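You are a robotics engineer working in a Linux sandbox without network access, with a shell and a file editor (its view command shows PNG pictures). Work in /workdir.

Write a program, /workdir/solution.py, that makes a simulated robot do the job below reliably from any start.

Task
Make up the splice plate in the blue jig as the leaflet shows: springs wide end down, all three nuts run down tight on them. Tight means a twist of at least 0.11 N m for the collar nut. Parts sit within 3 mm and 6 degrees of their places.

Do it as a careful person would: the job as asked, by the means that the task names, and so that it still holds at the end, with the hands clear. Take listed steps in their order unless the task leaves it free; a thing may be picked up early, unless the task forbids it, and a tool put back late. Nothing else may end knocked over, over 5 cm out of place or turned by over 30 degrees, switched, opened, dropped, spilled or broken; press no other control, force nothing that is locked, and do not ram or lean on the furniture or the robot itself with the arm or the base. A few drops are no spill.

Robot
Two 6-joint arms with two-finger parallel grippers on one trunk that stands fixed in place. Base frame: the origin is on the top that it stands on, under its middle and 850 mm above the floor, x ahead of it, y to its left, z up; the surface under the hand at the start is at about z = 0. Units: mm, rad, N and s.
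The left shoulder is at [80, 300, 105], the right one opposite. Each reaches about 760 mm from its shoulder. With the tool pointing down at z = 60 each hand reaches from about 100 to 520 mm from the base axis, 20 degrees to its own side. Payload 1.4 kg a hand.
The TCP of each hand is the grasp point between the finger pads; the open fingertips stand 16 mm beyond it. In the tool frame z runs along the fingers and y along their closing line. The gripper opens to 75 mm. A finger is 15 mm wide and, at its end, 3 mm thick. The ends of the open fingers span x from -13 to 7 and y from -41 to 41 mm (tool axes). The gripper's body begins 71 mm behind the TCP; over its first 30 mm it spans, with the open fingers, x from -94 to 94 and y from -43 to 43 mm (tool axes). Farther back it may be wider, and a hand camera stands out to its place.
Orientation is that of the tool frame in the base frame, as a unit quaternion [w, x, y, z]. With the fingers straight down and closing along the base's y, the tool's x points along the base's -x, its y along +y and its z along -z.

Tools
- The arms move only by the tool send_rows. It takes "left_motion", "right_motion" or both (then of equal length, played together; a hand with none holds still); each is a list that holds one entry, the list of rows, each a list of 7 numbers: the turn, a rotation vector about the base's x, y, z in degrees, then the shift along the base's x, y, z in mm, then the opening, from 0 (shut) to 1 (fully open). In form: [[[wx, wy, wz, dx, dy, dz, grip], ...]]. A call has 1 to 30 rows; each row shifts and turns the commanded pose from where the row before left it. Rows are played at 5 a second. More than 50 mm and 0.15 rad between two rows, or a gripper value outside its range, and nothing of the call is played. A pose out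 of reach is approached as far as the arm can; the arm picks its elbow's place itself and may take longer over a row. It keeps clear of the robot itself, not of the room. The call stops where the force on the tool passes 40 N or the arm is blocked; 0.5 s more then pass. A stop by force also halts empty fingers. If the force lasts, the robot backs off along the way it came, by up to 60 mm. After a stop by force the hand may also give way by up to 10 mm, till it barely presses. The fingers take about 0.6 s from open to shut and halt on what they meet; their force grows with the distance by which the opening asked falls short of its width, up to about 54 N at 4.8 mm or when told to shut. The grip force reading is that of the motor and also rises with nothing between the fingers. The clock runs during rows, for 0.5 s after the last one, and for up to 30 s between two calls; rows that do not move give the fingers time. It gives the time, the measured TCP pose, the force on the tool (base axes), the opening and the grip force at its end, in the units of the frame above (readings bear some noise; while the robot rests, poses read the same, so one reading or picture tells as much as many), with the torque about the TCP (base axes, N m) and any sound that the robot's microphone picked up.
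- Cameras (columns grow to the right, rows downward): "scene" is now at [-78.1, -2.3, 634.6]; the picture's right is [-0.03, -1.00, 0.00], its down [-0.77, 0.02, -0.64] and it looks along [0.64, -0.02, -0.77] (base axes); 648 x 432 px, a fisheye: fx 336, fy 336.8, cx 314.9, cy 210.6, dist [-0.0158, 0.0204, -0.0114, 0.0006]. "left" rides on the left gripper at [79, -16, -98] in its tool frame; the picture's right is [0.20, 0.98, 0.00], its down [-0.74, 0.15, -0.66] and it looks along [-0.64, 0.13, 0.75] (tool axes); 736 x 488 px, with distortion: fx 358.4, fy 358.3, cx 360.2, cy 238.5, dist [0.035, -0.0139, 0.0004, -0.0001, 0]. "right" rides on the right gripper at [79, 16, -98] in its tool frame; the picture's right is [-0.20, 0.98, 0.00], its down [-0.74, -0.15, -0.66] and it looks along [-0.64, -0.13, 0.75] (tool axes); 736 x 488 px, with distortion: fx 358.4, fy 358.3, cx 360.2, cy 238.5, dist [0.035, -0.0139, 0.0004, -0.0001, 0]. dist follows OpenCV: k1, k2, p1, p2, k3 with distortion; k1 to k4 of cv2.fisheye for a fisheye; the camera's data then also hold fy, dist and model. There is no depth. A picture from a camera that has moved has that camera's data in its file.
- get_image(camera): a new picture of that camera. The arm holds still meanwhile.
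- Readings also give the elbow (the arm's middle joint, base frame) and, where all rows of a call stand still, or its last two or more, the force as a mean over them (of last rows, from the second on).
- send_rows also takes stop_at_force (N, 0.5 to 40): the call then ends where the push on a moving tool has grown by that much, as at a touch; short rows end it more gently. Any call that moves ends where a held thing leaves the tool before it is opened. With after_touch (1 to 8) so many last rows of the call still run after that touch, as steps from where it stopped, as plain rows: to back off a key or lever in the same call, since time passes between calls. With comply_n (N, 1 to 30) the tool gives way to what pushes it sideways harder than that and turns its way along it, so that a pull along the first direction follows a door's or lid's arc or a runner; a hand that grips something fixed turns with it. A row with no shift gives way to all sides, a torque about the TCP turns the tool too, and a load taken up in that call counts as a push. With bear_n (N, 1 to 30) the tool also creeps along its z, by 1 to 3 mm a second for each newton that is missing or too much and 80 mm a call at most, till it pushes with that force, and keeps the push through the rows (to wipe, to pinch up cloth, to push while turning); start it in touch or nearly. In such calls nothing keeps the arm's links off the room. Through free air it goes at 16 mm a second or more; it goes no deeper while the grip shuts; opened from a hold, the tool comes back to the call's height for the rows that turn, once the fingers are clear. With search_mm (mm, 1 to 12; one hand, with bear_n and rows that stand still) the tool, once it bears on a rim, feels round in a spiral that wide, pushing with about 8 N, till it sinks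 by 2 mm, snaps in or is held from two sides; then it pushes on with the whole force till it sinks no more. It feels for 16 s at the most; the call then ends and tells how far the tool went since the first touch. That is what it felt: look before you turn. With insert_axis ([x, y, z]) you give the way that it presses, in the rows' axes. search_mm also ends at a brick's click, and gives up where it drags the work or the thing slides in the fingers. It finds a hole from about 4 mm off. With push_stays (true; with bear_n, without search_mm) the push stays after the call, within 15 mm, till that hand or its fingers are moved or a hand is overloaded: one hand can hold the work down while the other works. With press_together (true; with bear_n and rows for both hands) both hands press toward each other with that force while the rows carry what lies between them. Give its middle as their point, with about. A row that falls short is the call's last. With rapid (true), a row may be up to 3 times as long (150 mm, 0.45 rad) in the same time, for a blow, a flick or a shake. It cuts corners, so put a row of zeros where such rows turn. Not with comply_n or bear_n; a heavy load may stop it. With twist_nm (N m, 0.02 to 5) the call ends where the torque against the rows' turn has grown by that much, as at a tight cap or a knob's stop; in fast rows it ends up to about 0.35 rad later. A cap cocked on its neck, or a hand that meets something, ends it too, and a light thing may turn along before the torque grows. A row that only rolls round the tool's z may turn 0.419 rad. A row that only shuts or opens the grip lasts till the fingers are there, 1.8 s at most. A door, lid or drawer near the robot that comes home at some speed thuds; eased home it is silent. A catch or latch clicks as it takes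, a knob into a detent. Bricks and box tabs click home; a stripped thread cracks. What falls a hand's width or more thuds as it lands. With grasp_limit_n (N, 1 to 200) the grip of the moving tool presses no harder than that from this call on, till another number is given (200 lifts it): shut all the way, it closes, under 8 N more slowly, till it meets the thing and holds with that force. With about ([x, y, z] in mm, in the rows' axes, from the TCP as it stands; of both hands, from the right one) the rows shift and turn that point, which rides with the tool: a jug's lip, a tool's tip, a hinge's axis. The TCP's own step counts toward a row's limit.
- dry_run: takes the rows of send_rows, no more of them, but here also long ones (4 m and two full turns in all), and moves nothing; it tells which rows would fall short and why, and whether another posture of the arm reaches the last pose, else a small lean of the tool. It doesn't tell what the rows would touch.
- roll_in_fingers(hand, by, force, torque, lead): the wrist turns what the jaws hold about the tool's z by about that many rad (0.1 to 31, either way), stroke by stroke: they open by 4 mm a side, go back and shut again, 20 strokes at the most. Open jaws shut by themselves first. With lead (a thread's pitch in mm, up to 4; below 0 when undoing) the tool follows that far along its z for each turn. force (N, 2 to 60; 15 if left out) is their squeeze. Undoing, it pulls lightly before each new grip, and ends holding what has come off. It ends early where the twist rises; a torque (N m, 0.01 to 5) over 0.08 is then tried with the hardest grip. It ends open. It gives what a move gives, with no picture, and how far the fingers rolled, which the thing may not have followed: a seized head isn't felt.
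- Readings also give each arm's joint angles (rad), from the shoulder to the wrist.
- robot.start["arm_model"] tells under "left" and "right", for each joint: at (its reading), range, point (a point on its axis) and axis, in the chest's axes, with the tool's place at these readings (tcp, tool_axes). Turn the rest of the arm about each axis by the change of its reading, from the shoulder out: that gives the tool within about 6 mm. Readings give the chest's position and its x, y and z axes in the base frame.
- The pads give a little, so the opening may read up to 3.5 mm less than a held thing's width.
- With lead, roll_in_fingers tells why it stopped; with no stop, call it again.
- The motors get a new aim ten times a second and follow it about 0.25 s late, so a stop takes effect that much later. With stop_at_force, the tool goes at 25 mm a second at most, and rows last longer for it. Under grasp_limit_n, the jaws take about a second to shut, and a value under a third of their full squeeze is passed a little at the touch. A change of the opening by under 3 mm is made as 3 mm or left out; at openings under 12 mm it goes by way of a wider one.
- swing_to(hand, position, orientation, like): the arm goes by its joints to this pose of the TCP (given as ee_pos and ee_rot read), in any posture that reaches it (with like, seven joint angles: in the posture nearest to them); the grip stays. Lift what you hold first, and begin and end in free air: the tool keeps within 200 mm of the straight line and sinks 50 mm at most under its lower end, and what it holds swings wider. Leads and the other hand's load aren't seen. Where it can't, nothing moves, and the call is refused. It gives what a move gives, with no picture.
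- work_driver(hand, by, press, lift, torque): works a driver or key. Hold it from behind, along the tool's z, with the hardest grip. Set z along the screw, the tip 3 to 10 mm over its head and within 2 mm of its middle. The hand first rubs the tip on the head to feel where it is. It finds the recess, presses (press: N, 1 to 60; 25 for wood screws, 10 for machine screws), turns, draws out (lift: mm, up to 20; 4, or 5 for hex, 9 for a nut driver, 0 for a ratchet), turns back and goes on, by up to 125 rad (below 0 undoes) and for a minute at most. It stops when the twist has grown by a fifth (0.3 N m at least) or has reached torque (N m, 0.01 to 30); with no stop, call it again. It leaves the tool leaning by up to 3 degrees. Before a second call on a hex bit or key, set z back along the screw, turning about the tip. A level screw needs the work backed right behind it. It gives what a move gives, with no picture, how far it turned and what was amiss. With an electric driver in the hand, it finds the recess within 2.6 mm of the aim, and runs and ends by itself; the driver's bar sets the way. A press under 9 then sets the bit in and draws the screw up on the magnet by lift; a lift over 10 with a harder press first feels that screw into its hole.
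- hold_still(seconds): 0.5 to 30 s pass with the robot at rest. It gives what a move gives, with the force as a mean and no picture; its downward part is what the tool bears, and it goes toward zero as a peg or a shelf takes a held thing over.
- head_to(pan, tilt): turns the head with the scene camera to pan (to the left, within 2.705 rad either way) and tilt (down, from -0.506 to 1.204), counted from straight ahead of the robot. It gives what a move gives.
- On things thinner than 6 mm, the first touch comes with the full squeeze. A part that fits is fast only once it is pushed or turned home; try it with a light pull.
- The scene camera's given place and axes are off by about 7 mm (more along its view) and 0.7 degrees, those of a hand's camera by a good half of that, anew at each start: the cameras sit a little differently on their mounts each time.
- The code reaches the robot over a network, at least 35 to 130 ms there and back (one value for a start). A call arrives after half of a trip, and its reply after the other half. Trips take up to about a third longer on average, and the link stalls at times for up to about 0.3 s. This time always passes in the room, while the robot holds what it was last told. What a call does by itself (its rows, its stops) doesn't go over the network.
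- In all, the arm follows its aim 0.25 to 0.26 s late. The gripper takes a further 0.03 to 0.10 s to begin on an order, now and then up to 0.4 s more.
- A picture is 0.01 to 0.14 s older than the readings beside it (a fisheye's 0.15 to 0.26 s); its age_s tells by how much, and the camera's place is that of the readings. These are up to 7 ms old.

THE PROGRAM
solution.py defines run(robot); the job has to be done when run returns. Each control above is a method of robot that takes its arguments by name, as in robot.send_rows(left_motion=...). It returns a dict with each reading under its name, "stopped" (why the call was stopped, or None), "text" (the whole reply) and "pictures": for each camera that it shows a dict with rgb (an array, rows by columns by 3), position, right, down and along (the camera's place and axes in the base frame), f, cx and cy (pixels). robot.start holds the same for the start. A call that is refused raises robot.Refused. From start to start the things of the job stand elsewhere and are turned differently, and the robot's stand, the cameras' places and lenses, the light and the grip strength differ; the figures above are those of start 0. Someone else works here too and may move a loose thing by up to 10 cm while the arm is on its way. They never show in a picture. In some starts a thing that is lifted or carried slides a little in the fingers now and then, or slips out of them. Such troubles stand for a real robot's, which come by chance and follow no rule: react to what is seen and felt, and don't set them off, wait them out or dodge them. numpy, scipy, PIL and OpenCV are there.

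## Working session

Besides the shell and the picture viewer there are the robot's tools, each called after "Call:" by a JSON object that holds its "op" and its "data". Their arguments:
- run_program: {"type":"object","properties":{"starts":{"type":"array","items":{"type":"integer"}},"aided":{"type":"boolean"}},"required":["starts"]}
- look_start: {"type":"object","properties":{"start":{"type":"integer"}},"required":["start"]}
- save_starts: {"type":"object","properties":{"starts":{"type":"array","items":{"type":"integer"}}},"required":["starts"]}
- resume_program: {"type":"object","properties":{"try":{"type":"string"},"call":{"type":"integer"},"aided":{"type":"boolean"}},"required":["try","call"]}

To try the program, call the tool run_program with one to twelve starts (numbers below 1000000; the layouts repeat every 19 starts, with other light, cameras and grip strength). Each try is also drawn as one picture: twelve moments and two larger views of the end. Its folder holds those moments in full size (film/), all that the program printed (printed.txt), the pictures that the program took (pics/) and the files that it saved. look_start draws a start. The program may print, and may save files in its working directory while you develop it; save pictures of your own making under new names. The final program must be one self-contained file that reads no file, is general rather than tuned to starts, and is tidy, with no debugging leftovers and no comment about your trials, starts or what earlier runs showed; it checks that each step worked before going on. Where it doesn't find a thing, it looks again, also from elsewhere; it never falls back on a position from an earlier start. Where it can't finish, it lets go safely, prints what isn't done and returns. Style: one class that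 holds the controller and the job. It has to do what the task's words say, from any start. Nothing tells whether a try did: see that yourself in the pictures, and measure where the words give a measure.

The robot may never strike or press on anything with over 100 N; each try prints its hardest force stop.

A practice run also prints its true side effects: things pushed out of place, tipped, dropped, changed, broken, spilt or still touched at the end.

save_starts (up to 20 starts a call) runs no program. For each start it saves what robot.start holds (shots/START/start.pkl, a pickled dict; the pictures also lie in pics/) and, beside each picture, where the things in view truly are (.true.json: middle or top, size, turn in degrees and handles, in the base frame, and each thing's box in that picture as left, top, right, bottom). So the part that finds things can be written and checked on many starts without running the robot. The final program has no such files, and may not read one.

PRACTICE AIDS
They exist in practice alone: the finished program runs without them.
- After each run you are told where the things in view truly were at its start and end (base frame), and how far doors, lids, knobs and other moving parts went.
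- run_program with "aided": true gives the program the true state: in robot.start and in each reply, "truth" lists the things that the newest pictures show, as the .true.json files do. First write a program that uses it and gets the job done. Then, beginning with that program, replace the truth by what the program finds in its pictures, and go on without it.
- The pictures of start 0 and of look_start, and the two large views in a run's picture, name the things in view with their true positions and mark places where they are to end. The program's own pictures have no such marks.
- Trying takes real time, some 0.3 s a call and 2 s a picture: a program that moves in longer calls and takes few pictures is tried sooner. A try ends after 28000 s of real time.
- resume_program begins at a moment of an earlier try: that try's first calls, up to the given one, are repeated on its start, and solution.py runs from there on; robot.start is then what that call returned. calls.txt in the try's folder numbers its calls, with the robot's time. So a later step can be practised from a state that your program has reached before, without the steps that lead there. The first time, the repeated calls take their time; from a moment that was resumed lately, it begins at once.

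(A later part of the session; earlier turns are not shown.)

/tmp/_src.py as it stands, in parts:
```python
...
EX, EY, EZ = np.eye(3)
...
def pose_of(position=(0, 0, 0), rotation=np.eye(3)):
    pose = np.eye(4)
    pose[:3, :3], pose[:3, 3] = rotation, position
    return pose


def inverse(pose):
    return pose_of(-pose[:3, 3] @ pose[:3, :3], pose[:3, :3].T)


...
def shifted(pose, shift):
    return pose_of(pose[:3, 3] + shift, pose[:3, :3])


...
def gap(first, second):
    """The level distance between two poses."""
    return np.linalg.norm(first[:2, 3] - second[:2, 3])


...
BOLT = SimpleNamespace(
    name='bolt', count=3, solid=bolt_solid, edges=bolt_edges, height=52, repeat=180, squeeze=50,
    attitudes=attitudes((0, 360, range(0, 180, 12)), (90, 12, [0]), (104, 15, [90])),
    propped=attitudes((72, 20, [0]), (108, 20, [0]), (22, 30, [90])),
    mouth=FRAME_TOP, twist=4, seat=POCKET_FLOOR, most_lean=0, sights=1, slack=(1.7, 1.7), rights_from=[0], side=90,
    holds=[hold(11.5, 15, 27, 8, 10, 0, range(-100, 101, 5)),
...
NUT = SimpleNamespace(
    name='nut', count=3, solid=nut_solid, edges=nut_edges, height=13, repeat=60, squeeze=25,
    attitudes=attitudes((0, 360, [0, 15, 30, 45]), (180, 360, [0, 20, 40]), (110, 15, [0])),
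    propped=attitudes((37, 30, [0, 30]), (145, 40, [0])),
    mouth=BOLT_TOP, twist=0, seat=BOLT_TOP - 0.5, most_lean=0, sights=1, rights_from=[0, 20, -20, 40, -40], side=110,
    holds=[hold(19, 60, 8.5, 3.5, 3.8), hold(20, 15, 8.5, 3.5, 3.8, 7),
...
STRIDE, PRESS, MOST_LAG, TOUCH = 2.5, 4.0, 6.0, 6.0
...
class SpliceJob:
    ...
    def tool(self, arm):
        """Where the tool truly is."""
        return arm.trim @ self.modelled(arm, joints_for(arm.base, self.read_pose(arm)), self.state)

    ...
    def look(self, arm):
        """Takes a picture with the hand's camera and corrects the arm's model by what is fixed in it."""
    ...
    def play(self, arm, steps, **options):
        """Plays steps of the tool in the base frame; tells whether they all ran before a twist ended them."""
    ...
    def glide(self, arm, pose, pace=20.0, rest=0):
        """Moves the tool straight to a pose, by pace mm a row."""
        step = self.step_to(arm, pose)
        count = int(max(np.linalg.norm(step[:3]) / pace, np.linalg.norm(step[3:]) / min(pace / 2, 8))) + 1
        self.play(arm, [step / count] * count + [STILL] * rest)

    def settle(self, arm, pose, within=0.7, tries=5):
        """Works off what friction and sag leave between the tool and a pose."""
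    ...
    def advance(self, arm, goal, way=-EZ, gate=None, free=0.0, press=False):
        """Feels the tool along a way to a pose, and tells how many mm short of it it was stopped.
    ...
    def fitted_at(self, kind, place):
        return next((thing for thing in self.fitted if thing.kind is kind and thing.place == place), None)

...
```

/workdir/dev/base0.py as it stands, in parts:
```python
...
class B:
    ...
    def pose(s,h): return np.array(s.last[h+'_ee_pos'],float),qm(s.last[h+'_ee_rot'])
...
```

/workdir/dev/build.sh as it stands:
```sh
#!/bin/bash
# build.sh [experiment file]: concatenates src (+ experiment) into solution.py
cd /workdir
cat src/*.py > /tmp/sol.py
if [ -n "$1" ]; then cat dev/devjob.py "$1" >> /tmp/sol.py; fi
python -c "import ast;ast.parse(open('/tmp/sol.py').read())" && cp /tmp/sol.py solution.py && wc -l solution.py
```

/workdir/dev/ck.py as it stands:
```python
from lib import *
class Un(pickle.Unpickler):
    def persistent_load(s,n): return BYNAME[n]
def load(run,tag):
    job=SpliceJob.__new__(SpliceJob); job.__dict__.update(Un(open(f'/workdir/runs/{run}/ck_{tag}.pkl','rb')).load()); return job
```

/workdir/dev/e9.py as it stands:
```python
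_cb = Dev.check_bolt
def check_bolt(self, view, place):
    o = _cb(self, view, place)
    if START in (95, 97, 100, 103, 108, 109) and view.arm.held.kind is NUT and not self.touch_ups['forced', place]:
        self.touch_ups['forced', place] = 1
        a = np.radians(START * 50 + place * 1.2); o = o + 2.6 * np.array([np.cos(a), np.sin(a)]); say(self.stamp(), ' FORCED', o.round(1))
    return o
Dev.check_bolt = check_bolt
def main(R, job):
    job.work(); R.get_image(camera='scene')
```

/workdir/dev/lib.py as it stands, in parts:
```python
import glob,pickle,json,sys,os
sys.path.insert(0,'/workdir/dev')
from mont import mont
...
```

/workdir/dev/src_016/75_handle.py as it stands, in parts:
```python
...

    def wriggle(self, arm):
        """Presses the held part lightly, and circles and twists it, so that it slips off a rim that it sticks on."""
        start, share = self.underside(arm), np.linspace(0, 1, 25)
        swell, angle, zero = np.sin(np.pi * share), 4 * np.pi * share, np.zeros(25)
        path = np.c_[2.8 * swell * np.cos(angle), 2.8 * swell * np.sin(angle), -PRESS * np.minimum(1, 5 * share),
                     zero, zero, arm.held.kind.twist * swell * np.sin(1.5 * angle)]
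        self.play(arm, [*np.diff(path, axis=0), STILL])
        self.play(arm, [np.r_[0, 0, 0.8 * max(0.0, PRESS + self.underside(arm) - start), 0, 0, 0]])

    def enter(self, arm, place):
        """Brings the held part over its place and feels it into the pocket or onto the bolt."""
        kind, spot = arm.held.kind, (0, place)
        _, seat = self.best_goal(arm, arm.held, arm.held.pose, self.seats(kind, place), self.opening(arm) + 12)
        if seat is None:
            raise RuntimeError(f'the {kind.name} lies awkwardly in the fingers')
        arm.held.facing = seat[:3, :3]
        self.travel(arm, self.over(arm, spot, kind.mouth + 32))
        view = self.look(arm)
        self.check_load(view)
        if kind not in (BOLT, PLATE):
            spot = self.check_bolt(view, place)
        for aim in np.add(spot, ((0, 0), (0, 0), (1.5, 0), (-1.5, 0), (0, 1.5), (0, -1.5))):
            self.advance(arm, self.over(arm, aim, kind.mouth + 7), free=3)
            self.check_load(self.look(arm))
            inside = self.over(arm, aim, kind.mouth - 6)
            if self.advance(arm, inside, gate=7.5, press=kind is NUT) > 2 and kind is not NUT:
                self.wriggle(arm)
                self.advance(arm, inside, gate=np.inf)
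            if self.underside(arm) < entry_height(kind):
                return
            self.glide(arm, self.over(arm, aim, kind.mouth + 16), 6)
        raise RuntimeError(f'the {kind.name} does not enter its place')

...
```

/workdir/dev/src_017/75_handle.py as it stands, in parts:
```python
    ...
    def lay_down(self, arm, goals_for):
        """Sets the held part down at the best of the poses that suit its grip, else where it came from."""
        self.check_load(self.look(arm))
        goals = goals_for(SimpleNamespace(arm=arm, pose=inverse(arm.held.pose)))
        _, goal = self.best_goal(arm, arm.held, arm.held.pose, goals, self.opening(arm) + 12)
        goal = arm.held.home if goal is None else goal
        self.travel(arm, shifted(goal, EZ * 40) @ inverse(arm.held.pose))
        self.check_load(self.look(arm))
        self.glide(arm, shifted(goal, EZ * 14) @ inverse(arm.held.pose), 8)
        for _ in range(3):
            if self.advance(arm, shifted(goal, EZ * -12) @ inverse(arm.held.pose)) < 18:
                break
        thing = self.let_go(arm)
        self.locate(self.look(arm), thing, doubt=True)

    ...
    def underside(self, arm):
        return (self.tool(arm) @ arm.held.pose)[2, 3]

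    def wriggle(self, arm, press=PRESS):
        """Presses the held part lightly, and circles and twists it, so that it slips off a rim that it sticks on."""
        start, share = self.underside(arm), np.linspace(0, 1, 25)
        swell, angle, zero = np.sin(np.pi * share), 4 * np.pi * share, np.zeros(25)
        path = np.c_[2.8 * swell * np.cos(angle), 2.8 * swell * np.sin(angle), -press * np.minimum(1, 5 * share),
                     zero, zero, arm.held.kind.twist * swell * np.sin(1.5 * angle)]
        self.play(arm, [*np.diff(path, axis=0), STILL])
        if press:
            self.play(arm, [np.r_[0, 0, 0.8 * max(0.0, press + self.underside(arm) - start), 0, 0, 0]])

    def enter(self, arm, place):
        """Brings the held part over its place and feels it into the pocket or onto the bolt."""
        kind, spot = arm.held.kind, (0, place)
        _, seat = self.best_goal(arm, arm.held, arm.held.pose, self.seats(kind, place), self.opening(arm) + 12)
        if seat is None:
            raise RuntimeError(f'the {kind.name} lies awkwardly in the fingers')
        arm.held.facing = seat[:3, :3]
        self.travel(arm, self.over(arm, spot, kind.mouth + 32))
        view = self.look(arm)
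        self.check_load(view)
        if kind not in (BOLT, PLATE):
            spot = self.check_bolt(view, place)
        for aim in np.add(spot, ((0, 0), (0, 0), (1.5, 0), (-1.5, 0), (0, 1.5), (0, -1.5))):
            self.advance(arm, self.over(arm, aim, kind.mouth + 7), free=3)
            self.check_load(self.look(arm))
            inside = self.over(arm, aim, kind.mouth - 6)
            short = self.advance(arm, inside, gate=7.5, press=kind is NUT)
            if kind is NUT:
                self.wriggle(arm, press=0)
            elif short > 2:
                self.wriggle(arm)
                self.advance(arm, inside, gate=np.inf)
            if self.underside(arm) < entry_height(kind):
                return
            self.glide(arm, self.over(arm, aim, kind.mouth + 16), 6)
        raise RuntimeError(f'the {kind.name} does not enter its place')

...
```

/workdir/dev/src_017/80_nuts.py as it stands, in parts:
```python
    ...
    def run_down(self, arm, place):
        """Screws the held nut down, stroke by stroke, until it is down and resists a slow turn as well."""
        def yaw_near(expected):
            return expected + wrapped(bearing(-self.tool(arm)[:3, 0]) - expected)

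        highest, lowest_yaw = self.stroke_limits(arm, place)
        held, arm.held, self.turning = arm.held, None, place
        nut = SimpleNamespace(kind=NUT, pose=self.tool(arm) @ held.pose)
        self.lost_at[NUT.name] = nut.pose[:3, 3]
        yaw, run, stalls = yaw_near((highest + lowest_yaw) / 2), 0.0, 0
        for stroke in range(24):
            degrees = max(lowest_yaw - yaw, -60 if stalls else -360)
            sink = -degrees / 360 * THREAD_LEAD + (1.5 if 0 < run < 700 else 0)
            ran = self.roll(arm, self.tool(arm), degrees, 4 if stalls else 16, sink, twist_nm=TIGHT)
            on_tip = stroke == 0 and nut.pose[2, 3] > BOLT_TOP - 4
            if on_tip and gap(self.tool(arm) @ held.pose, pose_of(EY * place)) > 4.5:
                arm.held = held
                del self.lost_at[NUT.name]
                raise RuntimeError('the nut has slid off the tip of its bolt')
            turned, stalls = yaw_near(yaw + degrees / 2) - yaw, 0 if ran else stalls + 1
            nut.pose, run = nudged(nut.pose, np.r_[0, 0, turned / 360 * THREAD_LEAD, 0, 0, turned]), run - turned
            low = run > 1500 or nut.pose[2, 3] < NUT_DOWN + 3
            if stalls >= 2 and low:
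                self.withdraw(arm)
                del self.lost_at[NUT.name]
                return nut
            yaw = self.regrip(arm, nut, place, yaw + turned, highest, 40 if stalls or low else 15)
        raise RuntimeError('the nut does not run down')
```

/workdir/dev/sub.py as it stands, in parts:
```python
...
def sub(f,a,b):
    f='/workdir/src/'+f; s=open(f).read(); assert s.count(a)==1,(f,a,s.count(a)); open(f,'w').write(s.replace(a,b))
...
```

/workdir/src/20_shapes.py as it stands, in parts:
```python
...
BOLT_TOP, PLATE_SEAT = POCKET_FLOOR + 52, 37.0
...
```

```bash
cd /workdir; cat dev/sub.py; cat > /tmp/ed.py <<'EOF'
import sys; sys.path.insert(0,'/workdir/dev')
from sub import sub, func
sub('80_nuts.py', '''            on_tip = stroke == 0 and nut.pose[2, 3] > BOLT_TOP - 4
            if on_tip and gap(self.tool(arm) @ held.pose, pose_of(EY * place)) > 4.5:
                arm.held = held
                del self.lost_at[NUT.name]
                raise RuntimeError('the nut has slid off the tip of its bolt')
''', '''            if stroke == 0 and nut.pose[2, 3] > BOLT_TOP - 4:
                # A nut may wander on the bolt's tip before it catches the thread; it is steered back.
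                self.look(arm)
                aside = (self.fitted_at(BOLT, place).pose - self.tool(arm) @ held.pose)[:3, 3] * [1, 1, 0]
                self.settle(arm, shifted(self.tool(arm), aside), 1.2, 3)
''')
sub('75_handle.py', '''            short = self.advance(arm, inside, gate=7.5, press=kind is NUT)
            if kind is NUT:
                self.wriggle(arm, press=0)
            elif short > 2:
''', '''            if self.advance(arm, inside, gate=7.5, press=kind is NUT) > 2 and kind is not NUT:
''')
sub('75_handle.py', 'def wriggle(self, arm, press=PRESS):', 'def wriggle(self, arm):')
sub('75_handle.py', '-press * np.minimum(1, 5 * share)', '-PRESS * np.minimum(1, 5 * share)')
sub('75_handle.py', '''        if press:
            self.play(arm, [np.r_[0, 0, 0.8 * max(0.0, press + self.underside(arm) - start), 0, 0, 0]])
''', '''        self.play(arm, [np.r_[0, 0, 0.8 * max(0.0, PRESS + self.underside(arm) - start), 0, 0, 0]])
''')
sub('75_handle.py', '''        self.glide(arm, shifted(goal, EZ * 14) @ inverse(arm.held.pose), 8)
        for _ in range(3):
            if self.advance(arm, shifted(goal, EZ * -12) @ inverse(arm.held.pose)) < 18:
''', '''        for _ in range(3):
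            if self.advance(arm, shifted(goal, EZ * -12) @ inverse(arm.held.pose), free=26) < 18:
''')
EOF
python /tmp/ed.py; diff <(cat dev/src_017/*.py) <(cat src/*.py)
```

```text
import re
def sub(f,a,b):
    f='/workdir/src/'+f; s=open(f).read(); assert s.count(a)==1,(f,a,s.count(a)); open(f,'w').write(s.replace(a,b))
def func(f,name,text,indent='    '):
    """replaces a whole function/method (with its decorator)"""
    f='/workdir/src/'+f; s=open(f).read()
    m=re.search(r'^(%s@\w+.*\n)?%sdef %s\(.*?(?=^\n+%s(def |@|# -)|^\n\n\S|\Z)'%(indent,indent,name,indent),s,flags=re.S|re.M) if False else None
    L=s.split('\n'); i=[k for k,l in enumerate(L) if l.startswith(f'{indent}def {name}(')]; assert len(i)==1,(f,name); i=i[0]; j=i+1
    while j<len(L) and (not L[j].strip() or L[j].startswith(indent+' ')): j+=1
    while not L[j-1].strip(): j-=1
    if L[i-1].startswith(indent+'@'): i-=1
    new=text.strip('\n').split('\n') if text else []
    if not text: j+=1 if indent else 2
    open(f,'w').write('\n'.join(L[:i]+new+L[j:]))
218c218
<     """All that the board and the jig show by themselves."""
---
>     """All that the board, the jig and the leaflet's open sides show by themselves."""
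223a224,225
>     edges += [polyline([(LEAFLET_FOOT + 60 * LEAFLET_SLOPE, y, BOARD_TOP + 60), (LEAFLET_FOOT, y, BOARD_TOP),
>                         (LEAFLET_BACK, y, BOARD_TOP)], 4) for y in (-LEAFLET_SIDE, LEAFLET_SIDE)]
907c909
< TUCKED = np.radians([-19, 95, 78, 0])
---
> PARKED, TUCKED = np.radians([-19, 95, 78, 0]), np.radians([-22, 85, 80, 0])
1306c1308
<             self.route(arm, self.modelled(arm, np.r_[np.sign(arm.base[1]) * 0.7, TUCKED, 0], self.state))
---
>             self.route(arm, self.modelled(arm, np.r_[np.sign(arm.base[1]) * 0.7, PARKED, 0], self.state))
1341c1343
<             self.sweep(arm, tool_pose(arm.base, np.r_[np.sign(arm.base[1]) * 0.7, TUCKED, joints[5]]))
---
>             self.sweep(arm, tool_pose(arm.base, np.r_[np.sign(arm.base[1]) * 0.7, PARKED, joints[5]]))
1799d1800
<         self.glide(arm, shifted(goal, EZ * 14) @ inverse(arm.held.pose), 8)
1801c1802
<             if self.advance(arm, shifted(goal, EZ * -12) @ inverse(arm.held.pose)) < 18:
---
>             if self.advance(arm, shifted(goal, EZ * -12) @ inverse(arm.held.pose), free=26) < 18:
1814c1815
<     def wriggle(self, arm, press=PRESS):
---
>     def wriggle(self, arm):
1818c1819
<         path = np.c_[2.8 * swell * np.cos(angle), 2.8 * swell * np.sin(angle), -press * np.minimum(1, 5 * share),
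---
>         path = np.c_[2.8 * swell * np.cos(angle), 2.8 * swell * np.sin(angle), -PRESS * np.minimum(1, 5 * share),
1821,1822c1822
<         if press:
<             self.play(arm, [np.r_[0, 0, 0.8 * max(0.0, press + self.underside(arm) - start), 0, 0, 0]])
---
>         self.play(arm, [np.r_[0, 0, 0.8 * max(0.0, PRESS + self.underside(arm) - start), 0, 0, 0]])
1840,1843c1840
<             short = self.advance(arm, inside, gate=7.5, press=kind is NUT)
<             if kind is NUT:
<                 self.wriggle(arm, press=0)
<             elif short > 2:
---
>             if self.advance(arm, inside, gate=7.5, press=kind is NUT) > 2 and kind is not NUT:
1969,1973c1966,1970
<             on_tip = stroke == 0 and nut.pose[2, 3] > BOLT_TOP - 4
<             if on_tip and gap(self.tool(arm) @ held.pose, pose_of(EY * place)) > 4.5:
<                 arm.held = held
<                 del self.lost_at[NUT.name]
<                 raise RuntimeError('the nut has slid off the tip of its bolt')
---
>             if stroke == 0 and nut.pose[2, 3] > BOLT_TOP - 4:
>                 # A nut may wander on the bolt's tip before it catches the thread; it is steered back.
>                 self.look(arm)
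>                 aside = (self.fitted_at(BOLT, place).pose - self.tool(arm) @ held.pose)[:3, 3] * [1, 1, 0]
>                 self.settle(arm, shifted(self.tool(arm), aside), 1.2, 3)
```

```bash
cd /workdir; cat src/60_plan.py src/40_arm.py
```

```text
    # ---------------------------------------------------------------------------------- planning

    def fixed_room(self, points):
        """How near points come to the leaflet, the jig, the wooden rests, the bench's clutter or the robot."""
        robot = [tube(points - self.base_of(arm), 52, -99, 0, 170) for arm in self.arms]
        return np.min([leaflet_solid(points) - 7, jig_solid(points) - 0.5, rests_solid(points) - 1,
                       clutter_solid(points), *robot])

    def parts_about(self, but):
        """Points on all the parts but one."""
        return np.vstack([EZ * -999] + [points_on(thing) for thing in without(self.loose + self.fitted, but)])

    def ground(self, points):
        """The solid of all that a part may lie on or against."""
        plates = [box(apply(inverse(thing.pose), points), 125, 24, -99, PLATE.height)
                  for thing in self.loose + self.fitted if thing.kind is PLATE]
        feet = [box(points - self.base_of(arm), 42, 105, -99, 99) for arm in self.arms]
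        return np.min([fixtures_solid(points), leaflet_solid(points), clutter_solid(points), *plates, *feet], 0)

    def room(self, poses, opening, load=None, but=None):
        """The room that a hand and its load have at these poses, and their height over the board or bench."""
        cloud = np.array([apply(pose, self.outline(opening, load)) for pose in poses])
        spare, parts = self.fixed_room(cloud), self.parts_about(but)
        for pose in poses:
            near = apply(inverse(pose), parts[np.linalg.norm(parts - pose[:3, 3], axis=1) < 190])
            spare = min(spare, hand_solid(near, opening).min(initial=99) - 1.5)
            if load:
                spare = min(spare, load.kind.solid(apply(inverse(load.pose), near)).min(initial=99))
        return spare, board_solid(cloud).min()

    def strain(self, arm, pose):
        """How awkward a pose is for the arm's joints; infinite beyond their limits."""
        joints = self.joints_at(arm, pose)
        slack = np.degrees(np.minimum(joints - JOINT_LOW, JOINT_HIGH - joints))
        if slack.min() < 0:
            return np.inf
        links = apply(self.footing(self.state), arm_points(arm.base, joints))
        if leaflet_solid(np.vstack([np.linspace(*links[:2], 6), links[2]])).min() < 48:
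            return np.inf
        return np.clip(np.array([5, 5, 25, 4, 5, 12]) - slack, 0, None) @ [1, 1, 0.6, 1.5, 1, 0.5]

    def eased(self, arm, pose):
        """The pose, leant outward about the fingertips and drawn in, as far as the arm's joints demand."""
        for _ in range(30):
            joints = self.joints_at(arm, pose)
            outward, aside, _ = (self.footing(self.state)[:3, :3] @ spin(2, joints[0])).T
            excess = min(2.0, np.degrees(joints[3] - JOINT_HIGH[3]) + 1)
            if excess > 0.1:
                pose = backed(nudged(backed(pose, -FINGER_TIP), np.r_[0, 0, 0, -excess * aside]), FINGER_TIP)
            elif joints[2] < JOINT_LOW[2] + 0.03:
                pose = shifted(pose, -5 * outward)
            else:
                break
        return pose

    @staticmethod
    def outline(opening, load):
        """Points on a hand and on its load, in the tool frame."""
        return np.vstack([hand_points(round(opening))] + ([points_on(load)] if load else []))

    def free_way(self, arm, poses):
        """The least room on the way through these poses when the joints turn evenly."""
        joints = [self.joints_at(arm, pose) for pose in poses]
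        way = [arm.trim @ self.modelled(arm, angles, self.state) for start, end in zip(joints, joints[1:])
               for angles in np.linspace(start, end, 3 + int(np.abs(end - start).max() / 0.05))[1:-1]]
        return min(self.room(way, max(self.opening(arm), arm.grip * FULL_OPENING), arm.held))

    def lifted(self, arm, pose):
        """The pose raised till the hand and its load pass over all that stands on the board."""
        bottom = apply(pose, self.outline(self.opening(arm), arm.held))[:, 2].min()
        return self.eased(arm, shifted(pose, EZ * max(0.0, TRAVEL_HEIGHT - bottom)))

    def tucked(self, arm, pose):
        """A pose near the arm's own base, in the same direction and with the same roll."""
        joints = self.joints_at(arm, pose)
        return self.modelled(arm, np.r_[joints[0], TUCKED, joints[5]], self.state)

    def route(self, arm, goal):
        """Takes the hand to a pose in free air, round the leaflet if need be."""
        def ways_out(pose):
            high = self.lifted(arm, pose)
            back = shifted(high, EX * min(0.0, max(-130.0, 10 - high[0, 3])))
            return [[], [high], [high, back], [high, back, self.tucked(arm, back)], [high, self.tucked(arm, high)]]

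        if gap(self.tool(arm), goal) > 80:
            arm.trim = np.eye(4)
        start, goal, best = self.tool(arm), self.eased(arm, goal), (-np.inf, None)
        needed = min(self.room([start, goal], self.opening(arm), arm.held))
        needed = min(12.0, needed - 0.2 * abs(needed))
        for way in sorted((out + back[::-1] for out, back in product(ways_out(start), ways_out(goal))), key=len):
            if best[0] < needed and all(self.strain(arm, pose) < np.inf for pose in way):
                best = max(best, (self.free_way(arm, [start, *way, goal]), way), key=lambda found: found[0])
        if best[0] < min(0.0, needed) - 3:
            raise RuntimeError(f'there is no free way for the {arm.side} arm')
        self.sweep(arm, *best[1], goal)

    def park(self, arm):
        if not arm.parked:
            self.route(arm, self.modelled(arm, np.r_[np.sign(arm.base[1]) * 0.7, PARKED, 0], self.state))
            arm.parked = True

    def travel(self, arm, goal):
        """Takes the hand to a pose in free air, with the other one out of its way."""
        self.park(*without(self.arms, arm))
        arm.parked = False
        self.route(arm, goal)

    def vantage(self, arm, point, distance, swing=0.0):
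        """The cost and the pose of the best view of a point, turned by about swing from straight on."""
        aim = apply(arm.mount, distance * unit(np.array([0, -0.33, 1])))
        ahead = bearing(point - apply(self.footing(self.state), [*arm.base, 0]))
        best = (np.inf, None)
        for cost, yaw, lean in sorted((abs(yaw - swing) / 10 + abs(lean) / 3, yaw, lean)
                                      for yaw in range(-90, 91, 15) for lean in range(-20, 51, 10)):
            if cost >= best[0]:
                break
            rotation = pointing(ahead + yaw, lean)
            pose = pose_of(point - rotation @ aim, rotation)
            cost += self.strain(arm, pose)
            sight = np.linspace(point, apply(pose, arm.mount[:3, 3]), 20)
            if cost < best[0] and leaflet_solid(sight).min() > 5:
                if apply(pose, hand_points(FULL_OPENING))[:, 2].min() > 75 and self.room([pose], FULL_OPENING)[0] > 12:
                    best = (cost, pose)
        return best

    # ------------------------------------------------------------------------------ getting ready

    def find_jig(self):
        """Draws both hands back and finds the jig with the head's camera."""
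        for arm in self.arms:
            pose = self.read_pose(arm)
            joints = joints_for(arm.base, pose)
            self.glide(arm, shifted(pose, EX * min(0.0, 240 - pose[0, 3])), 30)
            self.sweep(arm, tool_pose(arm.base, np.r_[np.sign(arm.base[1]) * 0.7, PARKED, joints[5]]))
            arm.parked = True
        best = (0.0, None)
        for pan in (0.2, 0.8, -0.5):
            self.reading = self.robot.head_to(pan=pan, tilt=0.9)
            self.reading = self.robot.hold_still(seconds=0.5)
            picture = self.robot.get_image(camera='scene')['pictures']['scene']
            best = max(best, jig_in(make_view(picture, camera_pose(picture))), key=lambda found: found[0])
            if best[0] > 0.45:
                break
        if best[0] < 0.15:
            raise RuntimeError('the jig was not found')
        self.stand = inverse(best[1])

    def calibrate(self, arm):
        """Learns how the camera sits on the hand and how far the joints' readings are off."""
        pictures, mounted, good = [self.robot.start['pictures'][arm.side]], False, 0
        near = np.clip(self.base_of(arm)[1], -80, 80)
        for y, distance, swing in ((near / 2, 270, 0), (near, 230, 55), (near, 230, -55), (0, 240, 0), (near, 300, 25)):
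            _, pose = self.vantage(arm, np.array([0, y, JIG_TOP]), distance, swing)
            if pose is not None and good < 3:
                if not mounted:
                    pictures.append(self.robot.get_image(camera=arm.side)['pictures'][arm.side])
                    mounted = self.calibrate_mount(arm, pictures)
                self.travel(arm, pose)
                good += self.look(arm).anchored
                arm.calibrated = mounted and good > 0

    # ------------------------------------------------------------------------------ finding parts

    def missing(self, least_match):
        """The kinds of which not all parts are set in, or known with this match and likely to be real."""
        known = self.fitted + [thing for thing in self.loose if thing.match > least_match and promising(thing)]
        return [kind for kind in PARTS if sum(thing.kind is kind for thing in known) < kind.count]

    def note(self, thing):
        """Keeps a thing that was seen, unless something that is better known has its place."""
        if thing.match > FAINT and not any(clash(thing, other) for other in self.fitted):
            rivals = [other for other in self.loose if clash(thing, other)]
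            if thing.match > best_of(rivals).match:
                denials = sum(np.linalg.norm(middle(thing.kind, thing.pose) - point) < 21 for point in self.vacated)
                thing.failures = max([denials] + [other.failures for other in rivals])
                self.loose = [other for other in self.loose if not clash(thing, other)] + [thing]

    def quiet(self, view, but=None):
        """The view without the fixtures and without the parts that are surely known, but for one."""
        things = self.fitted + [thing for thing in without(self.loose, but) if thing.match > SURE]
        plates = [placed(thing.pose, plate_edges(EZ)) for thing in things if thing.kind is PLATE]
        return hushed(view, np.vstack([fixture_edges(), *plates]),
                      [thing for thing in things if thing.kind is not PLATE])

    def scan(self, view):
        """Notes the loose parts that a picture shows."""
        if PLATE in self.missing(0.7):
            self.note(find_plate(view))
        kinds, tried = without(self.missing(np.inf), PLATE), [EZ * 999]
        for _ in range(14):
            rest = self.quiet(view)
            spots = [spot for spot in busy_spots(rest) if np.linalg.norm(spot - tried, axis=1).min() > 18]
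            if not spots:
                break
            tried.append(spots[0])
            thing = recognise(rest, spots[0], kinds, self.ground)
            shown = in_sight(view, project(view, points_on(thing))).mean() if thing.kind else 0
            if shown > (0.7 if thing.match > SURE else 0.93):
                self.note(thing)

    def inspect_point(self, point, distance, swing=0.0):
        """A picture of a point from the hand that sees it best, or None."""
        views = [(*self.vantage(arm, point, distance, swing), arm) for arm in self.working()]
        _, pose, arm = min(views, key=lambda view: view[0] + 3 * view[2].parked)
        if pose is None:
            return None
        arm.grip = 1.0
        self.travel(arm, pose)
        return self.look(arm)

    def search(self, kinds, least_match, swings=SWINGS, near=None):
        """Looks over the board, or only near a point, until all of these kinds are known with this match."""
        for swing in swings:
            while len(self.unseen[swing]) and any(kind in kinds for kind in self.missing(least_match)):
                point, rest = self.unseen[swing][0], self.unseen[swing][1:]
                if near is not None and np.linalg.norm((point - near)[:2]) > 110:
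                    break
                view = self.inspect_point(point, 270, swing)
                self.unseen[swing] = rest[~well_seen(view, rest)] if view else rest
                if view:
                    self.scan(view)
# ------------------------------------------------------------------------------------------ arm
# Joint angles: azimuth, shoulder, elbow bend, wrist pitch, wrist yaw, roll.

SHOULDER_OUT, SHOULDER_UP, UPPER_ARM, FOREARM, WRIST_LINK = 20.0, 105.0, 264.05, 252.2, 74.0
ELBOW_KINK = np.radians(13.77)
WRIST_IN_TOOL = np.array([-43.0, 0.0, -167.0])
JOINT_LOW = np.radians([-140, -85, 14, -86, -86, -116])
JOINT_HIGH = np.radians([140, 115, 158, 86.5, 86, 116])
DOWN = np.diag([-1.0, 1.0, -1.0])
STILL = np.zeros(6)
PARKED, TUCKED = np.radians([-19, 95, 78, 0]), np.radians([-22, 85, 80, 0])
TRAVEL_HEIGHT, APPROACH = 100.0, 55.0
STRIDE, PRESS, MOST_LAG, TOUCH = 2.5, 4.0, 6.0, 6.0
SURVEY = ((-40, 130), (-20, 310), (100, 440), (190, 340), (50, 0),
          (-40, -130), (-20, -330), (100, -250), (110, -430), (200, -340))
LOOKOUTS = np.array([(x, y, 20.0) for x, y in (*SURVEY, *product(range(-110, 280, 40), range(-480, 481, 40)))])
LOOKOUTS = LOOKOUTS[leaflet_solid(LOOKOUTS) > 10]
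RELAY_SPOTS = np.array([(x, y, BOARD_TOP) for x, y in product((-66, -20, 30, 190), range(-390, 391, 30))
                        if x < LEAFLET_FOOT or abs(y) > LEAFLET_SIDE + 70])
SWINGS, HEADINGS = (0, 55, -55), range(0, 360, 30)


def arm_points(base, joints):
    """The elbow, the wrist's pitch joint and the wrist's centre."""
    azimuth, shoulder, bend, pitch = joints[:4]
    slopes = shoulder + np.array([0, bend, bend + ELBOW_KINK + pitch])
    lengths = np.array([UPPER_ARM, FOREARM, WRIST_LINK])
    out = SHOULDER_OUT + np.cumsum(lengths * np.sin(slopes))
    return np.c_[base[0] + out * np.cos(azimuth), base[1] + out * np.sin(azimuth),
                 SHOULDER_UP + np.cumsum(lengths * np.cos(slopes))]


def spin(axis, angle):
    cos, sin, (i, j) = np.cos(angle), np.sin(angle), ((axis + 1) % 3, (axis + 2) % 3)
    matrix = np.eye(3)
    matrix[i, i], matrix[i, j], matrix[j, i], matrix[j, j] = cos, -sin, sin, cos
    return matrix


def tool_pose(base, joints):
    rotation = (spin(2, joints[0]) @ spin(1, joints[1:4].sum() + ELBOW_KINK)
                @ spin(0, joints[4]) @ spin(2, joints[5]))
    return pose_of(arm_points(base, joints)[2] - rotation @ WRIST_IN_TOOL, rotation)


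def joints_for(base, pose):
    """The joint angles for a tool pose; beyond reach the elbow comes out straight."""
    wrist = apply(pose, WRIST_IN_TOOL) - [base[0], base[1], SHOULDER_UP]
    azimuth = np.arctan2(wrist[1], wrist[0])
    local = spin(2, -azimuth) @ pose[:3, :3]
    slope = np.arctan2(local[0, 2], local[2, 2]) % (2 * np.pi)
    out = np.hypot(*wrist[:2]) - SHOULDER_OUT - WRIST_LINK * np.sin(slope)
    up = wrist[2] - WRIST_LINK * np.cos(slope)
    bend = np.arccos(np.clip((out ** 2 + up ** 2 - UPPER_ARM ** 2 - FOREARM ** 2) / (2 * UPPER_ARM * FOREARM), -1, 1))
    shoulder = np.arctan2(out, up) - np.arctan2(FOREARM * np.sin(bend), UPPER_ARM + FOREARM * np.cos(bend))
    return np.array([azimuth, shoulder, bend, slope - shoulder - bend - ELBOW_KINK,
                     np.arcsin(np.clip(-local[1, 2], -1, 1)), np.arctan2(local[1, 0], local[1, 1])])


def pointing(yaw, lean=0.0, sway=0.0):
    """The tool's rotation: fingers down, leaning away from the camera and swayed along their closing line."""
    return spin(2, np.radians(yaw)) @ DOWN @ spin(1, -np.radians(lean)) @ spin(0, np.radians(sway))


def joint_errors(joints, errors):
    """How far the true joint angles are from those read: six offsets, and four joints' sag."""
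    slopes = np.cumsum(joints[1:4]) + [0, 0, ELBOW_KINK]
    lever = np.sin(slopes)
    sag = [0, lever[0] + 0.7 * lever[1] - 1, lever[1] - 1 + 0.4 * lever[2], lever[2], np.sin(joints[4]), 0]
    return np.radians(errors[:6] + np.r_[0, errors[6:10], 0] * sag)


ERROR_SIGMAS = np.r_[1.2, 2.0, 2.5, 2.5, 2.0, 3.0, 0.8, 0.8, 0.8, 0.8, 1.5, 1.5, 1.5]
```

```bash
cd /workdir; sed -i 's/(95, 97, 100, 103, 108, 109)/(97, 109, 114, 120)/' dev/e9.py; export OMP_NUM_THREADS=1 OPENBLAS_NUM_THREADS=1; dev/build.sh; (cd dev; python names.py; timeout 500 python fake.py | tail -5); dev/build.sh dev/e9.py; rm -rf dev/src_018; cp -r src dev/src_018
```

```text
2120 solution.py
undefined set()
unused {'__init__', '_', '_eye', '_view'}
self.? set()
attrs never read {None}
detour {'self'}
check_nut {'self'}
long []
washer 0.0 (0, -3) left lean 0 line [0. 1.] [ 0.   0.  60.8] 55 -> the washer has not stayed at its place 16
washer 0.0 (-2, 2) left lean 0 line [0. 1.] [ 0.   0.  60.8] 55 -> the washer has not stayed at its place 16
washer -100.0 (2, 2) left lean 0 line [-0.26  0.97] [   0.  -100.    60.8] 55 -> the washer has not stayed at its place 16
washer -100.0 (0, -3) left lean 0 line [-0.26  0.97] [   0.  -100.    60.8] 55 -> the washer has not stayed at its place 16
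washer -100.0 (-2, 2) left lean 0 line [-0.26  0.97] [   0.  -100.    60.8] 55 -> the washer has not stayed at its place 16
2254 solution.py
```

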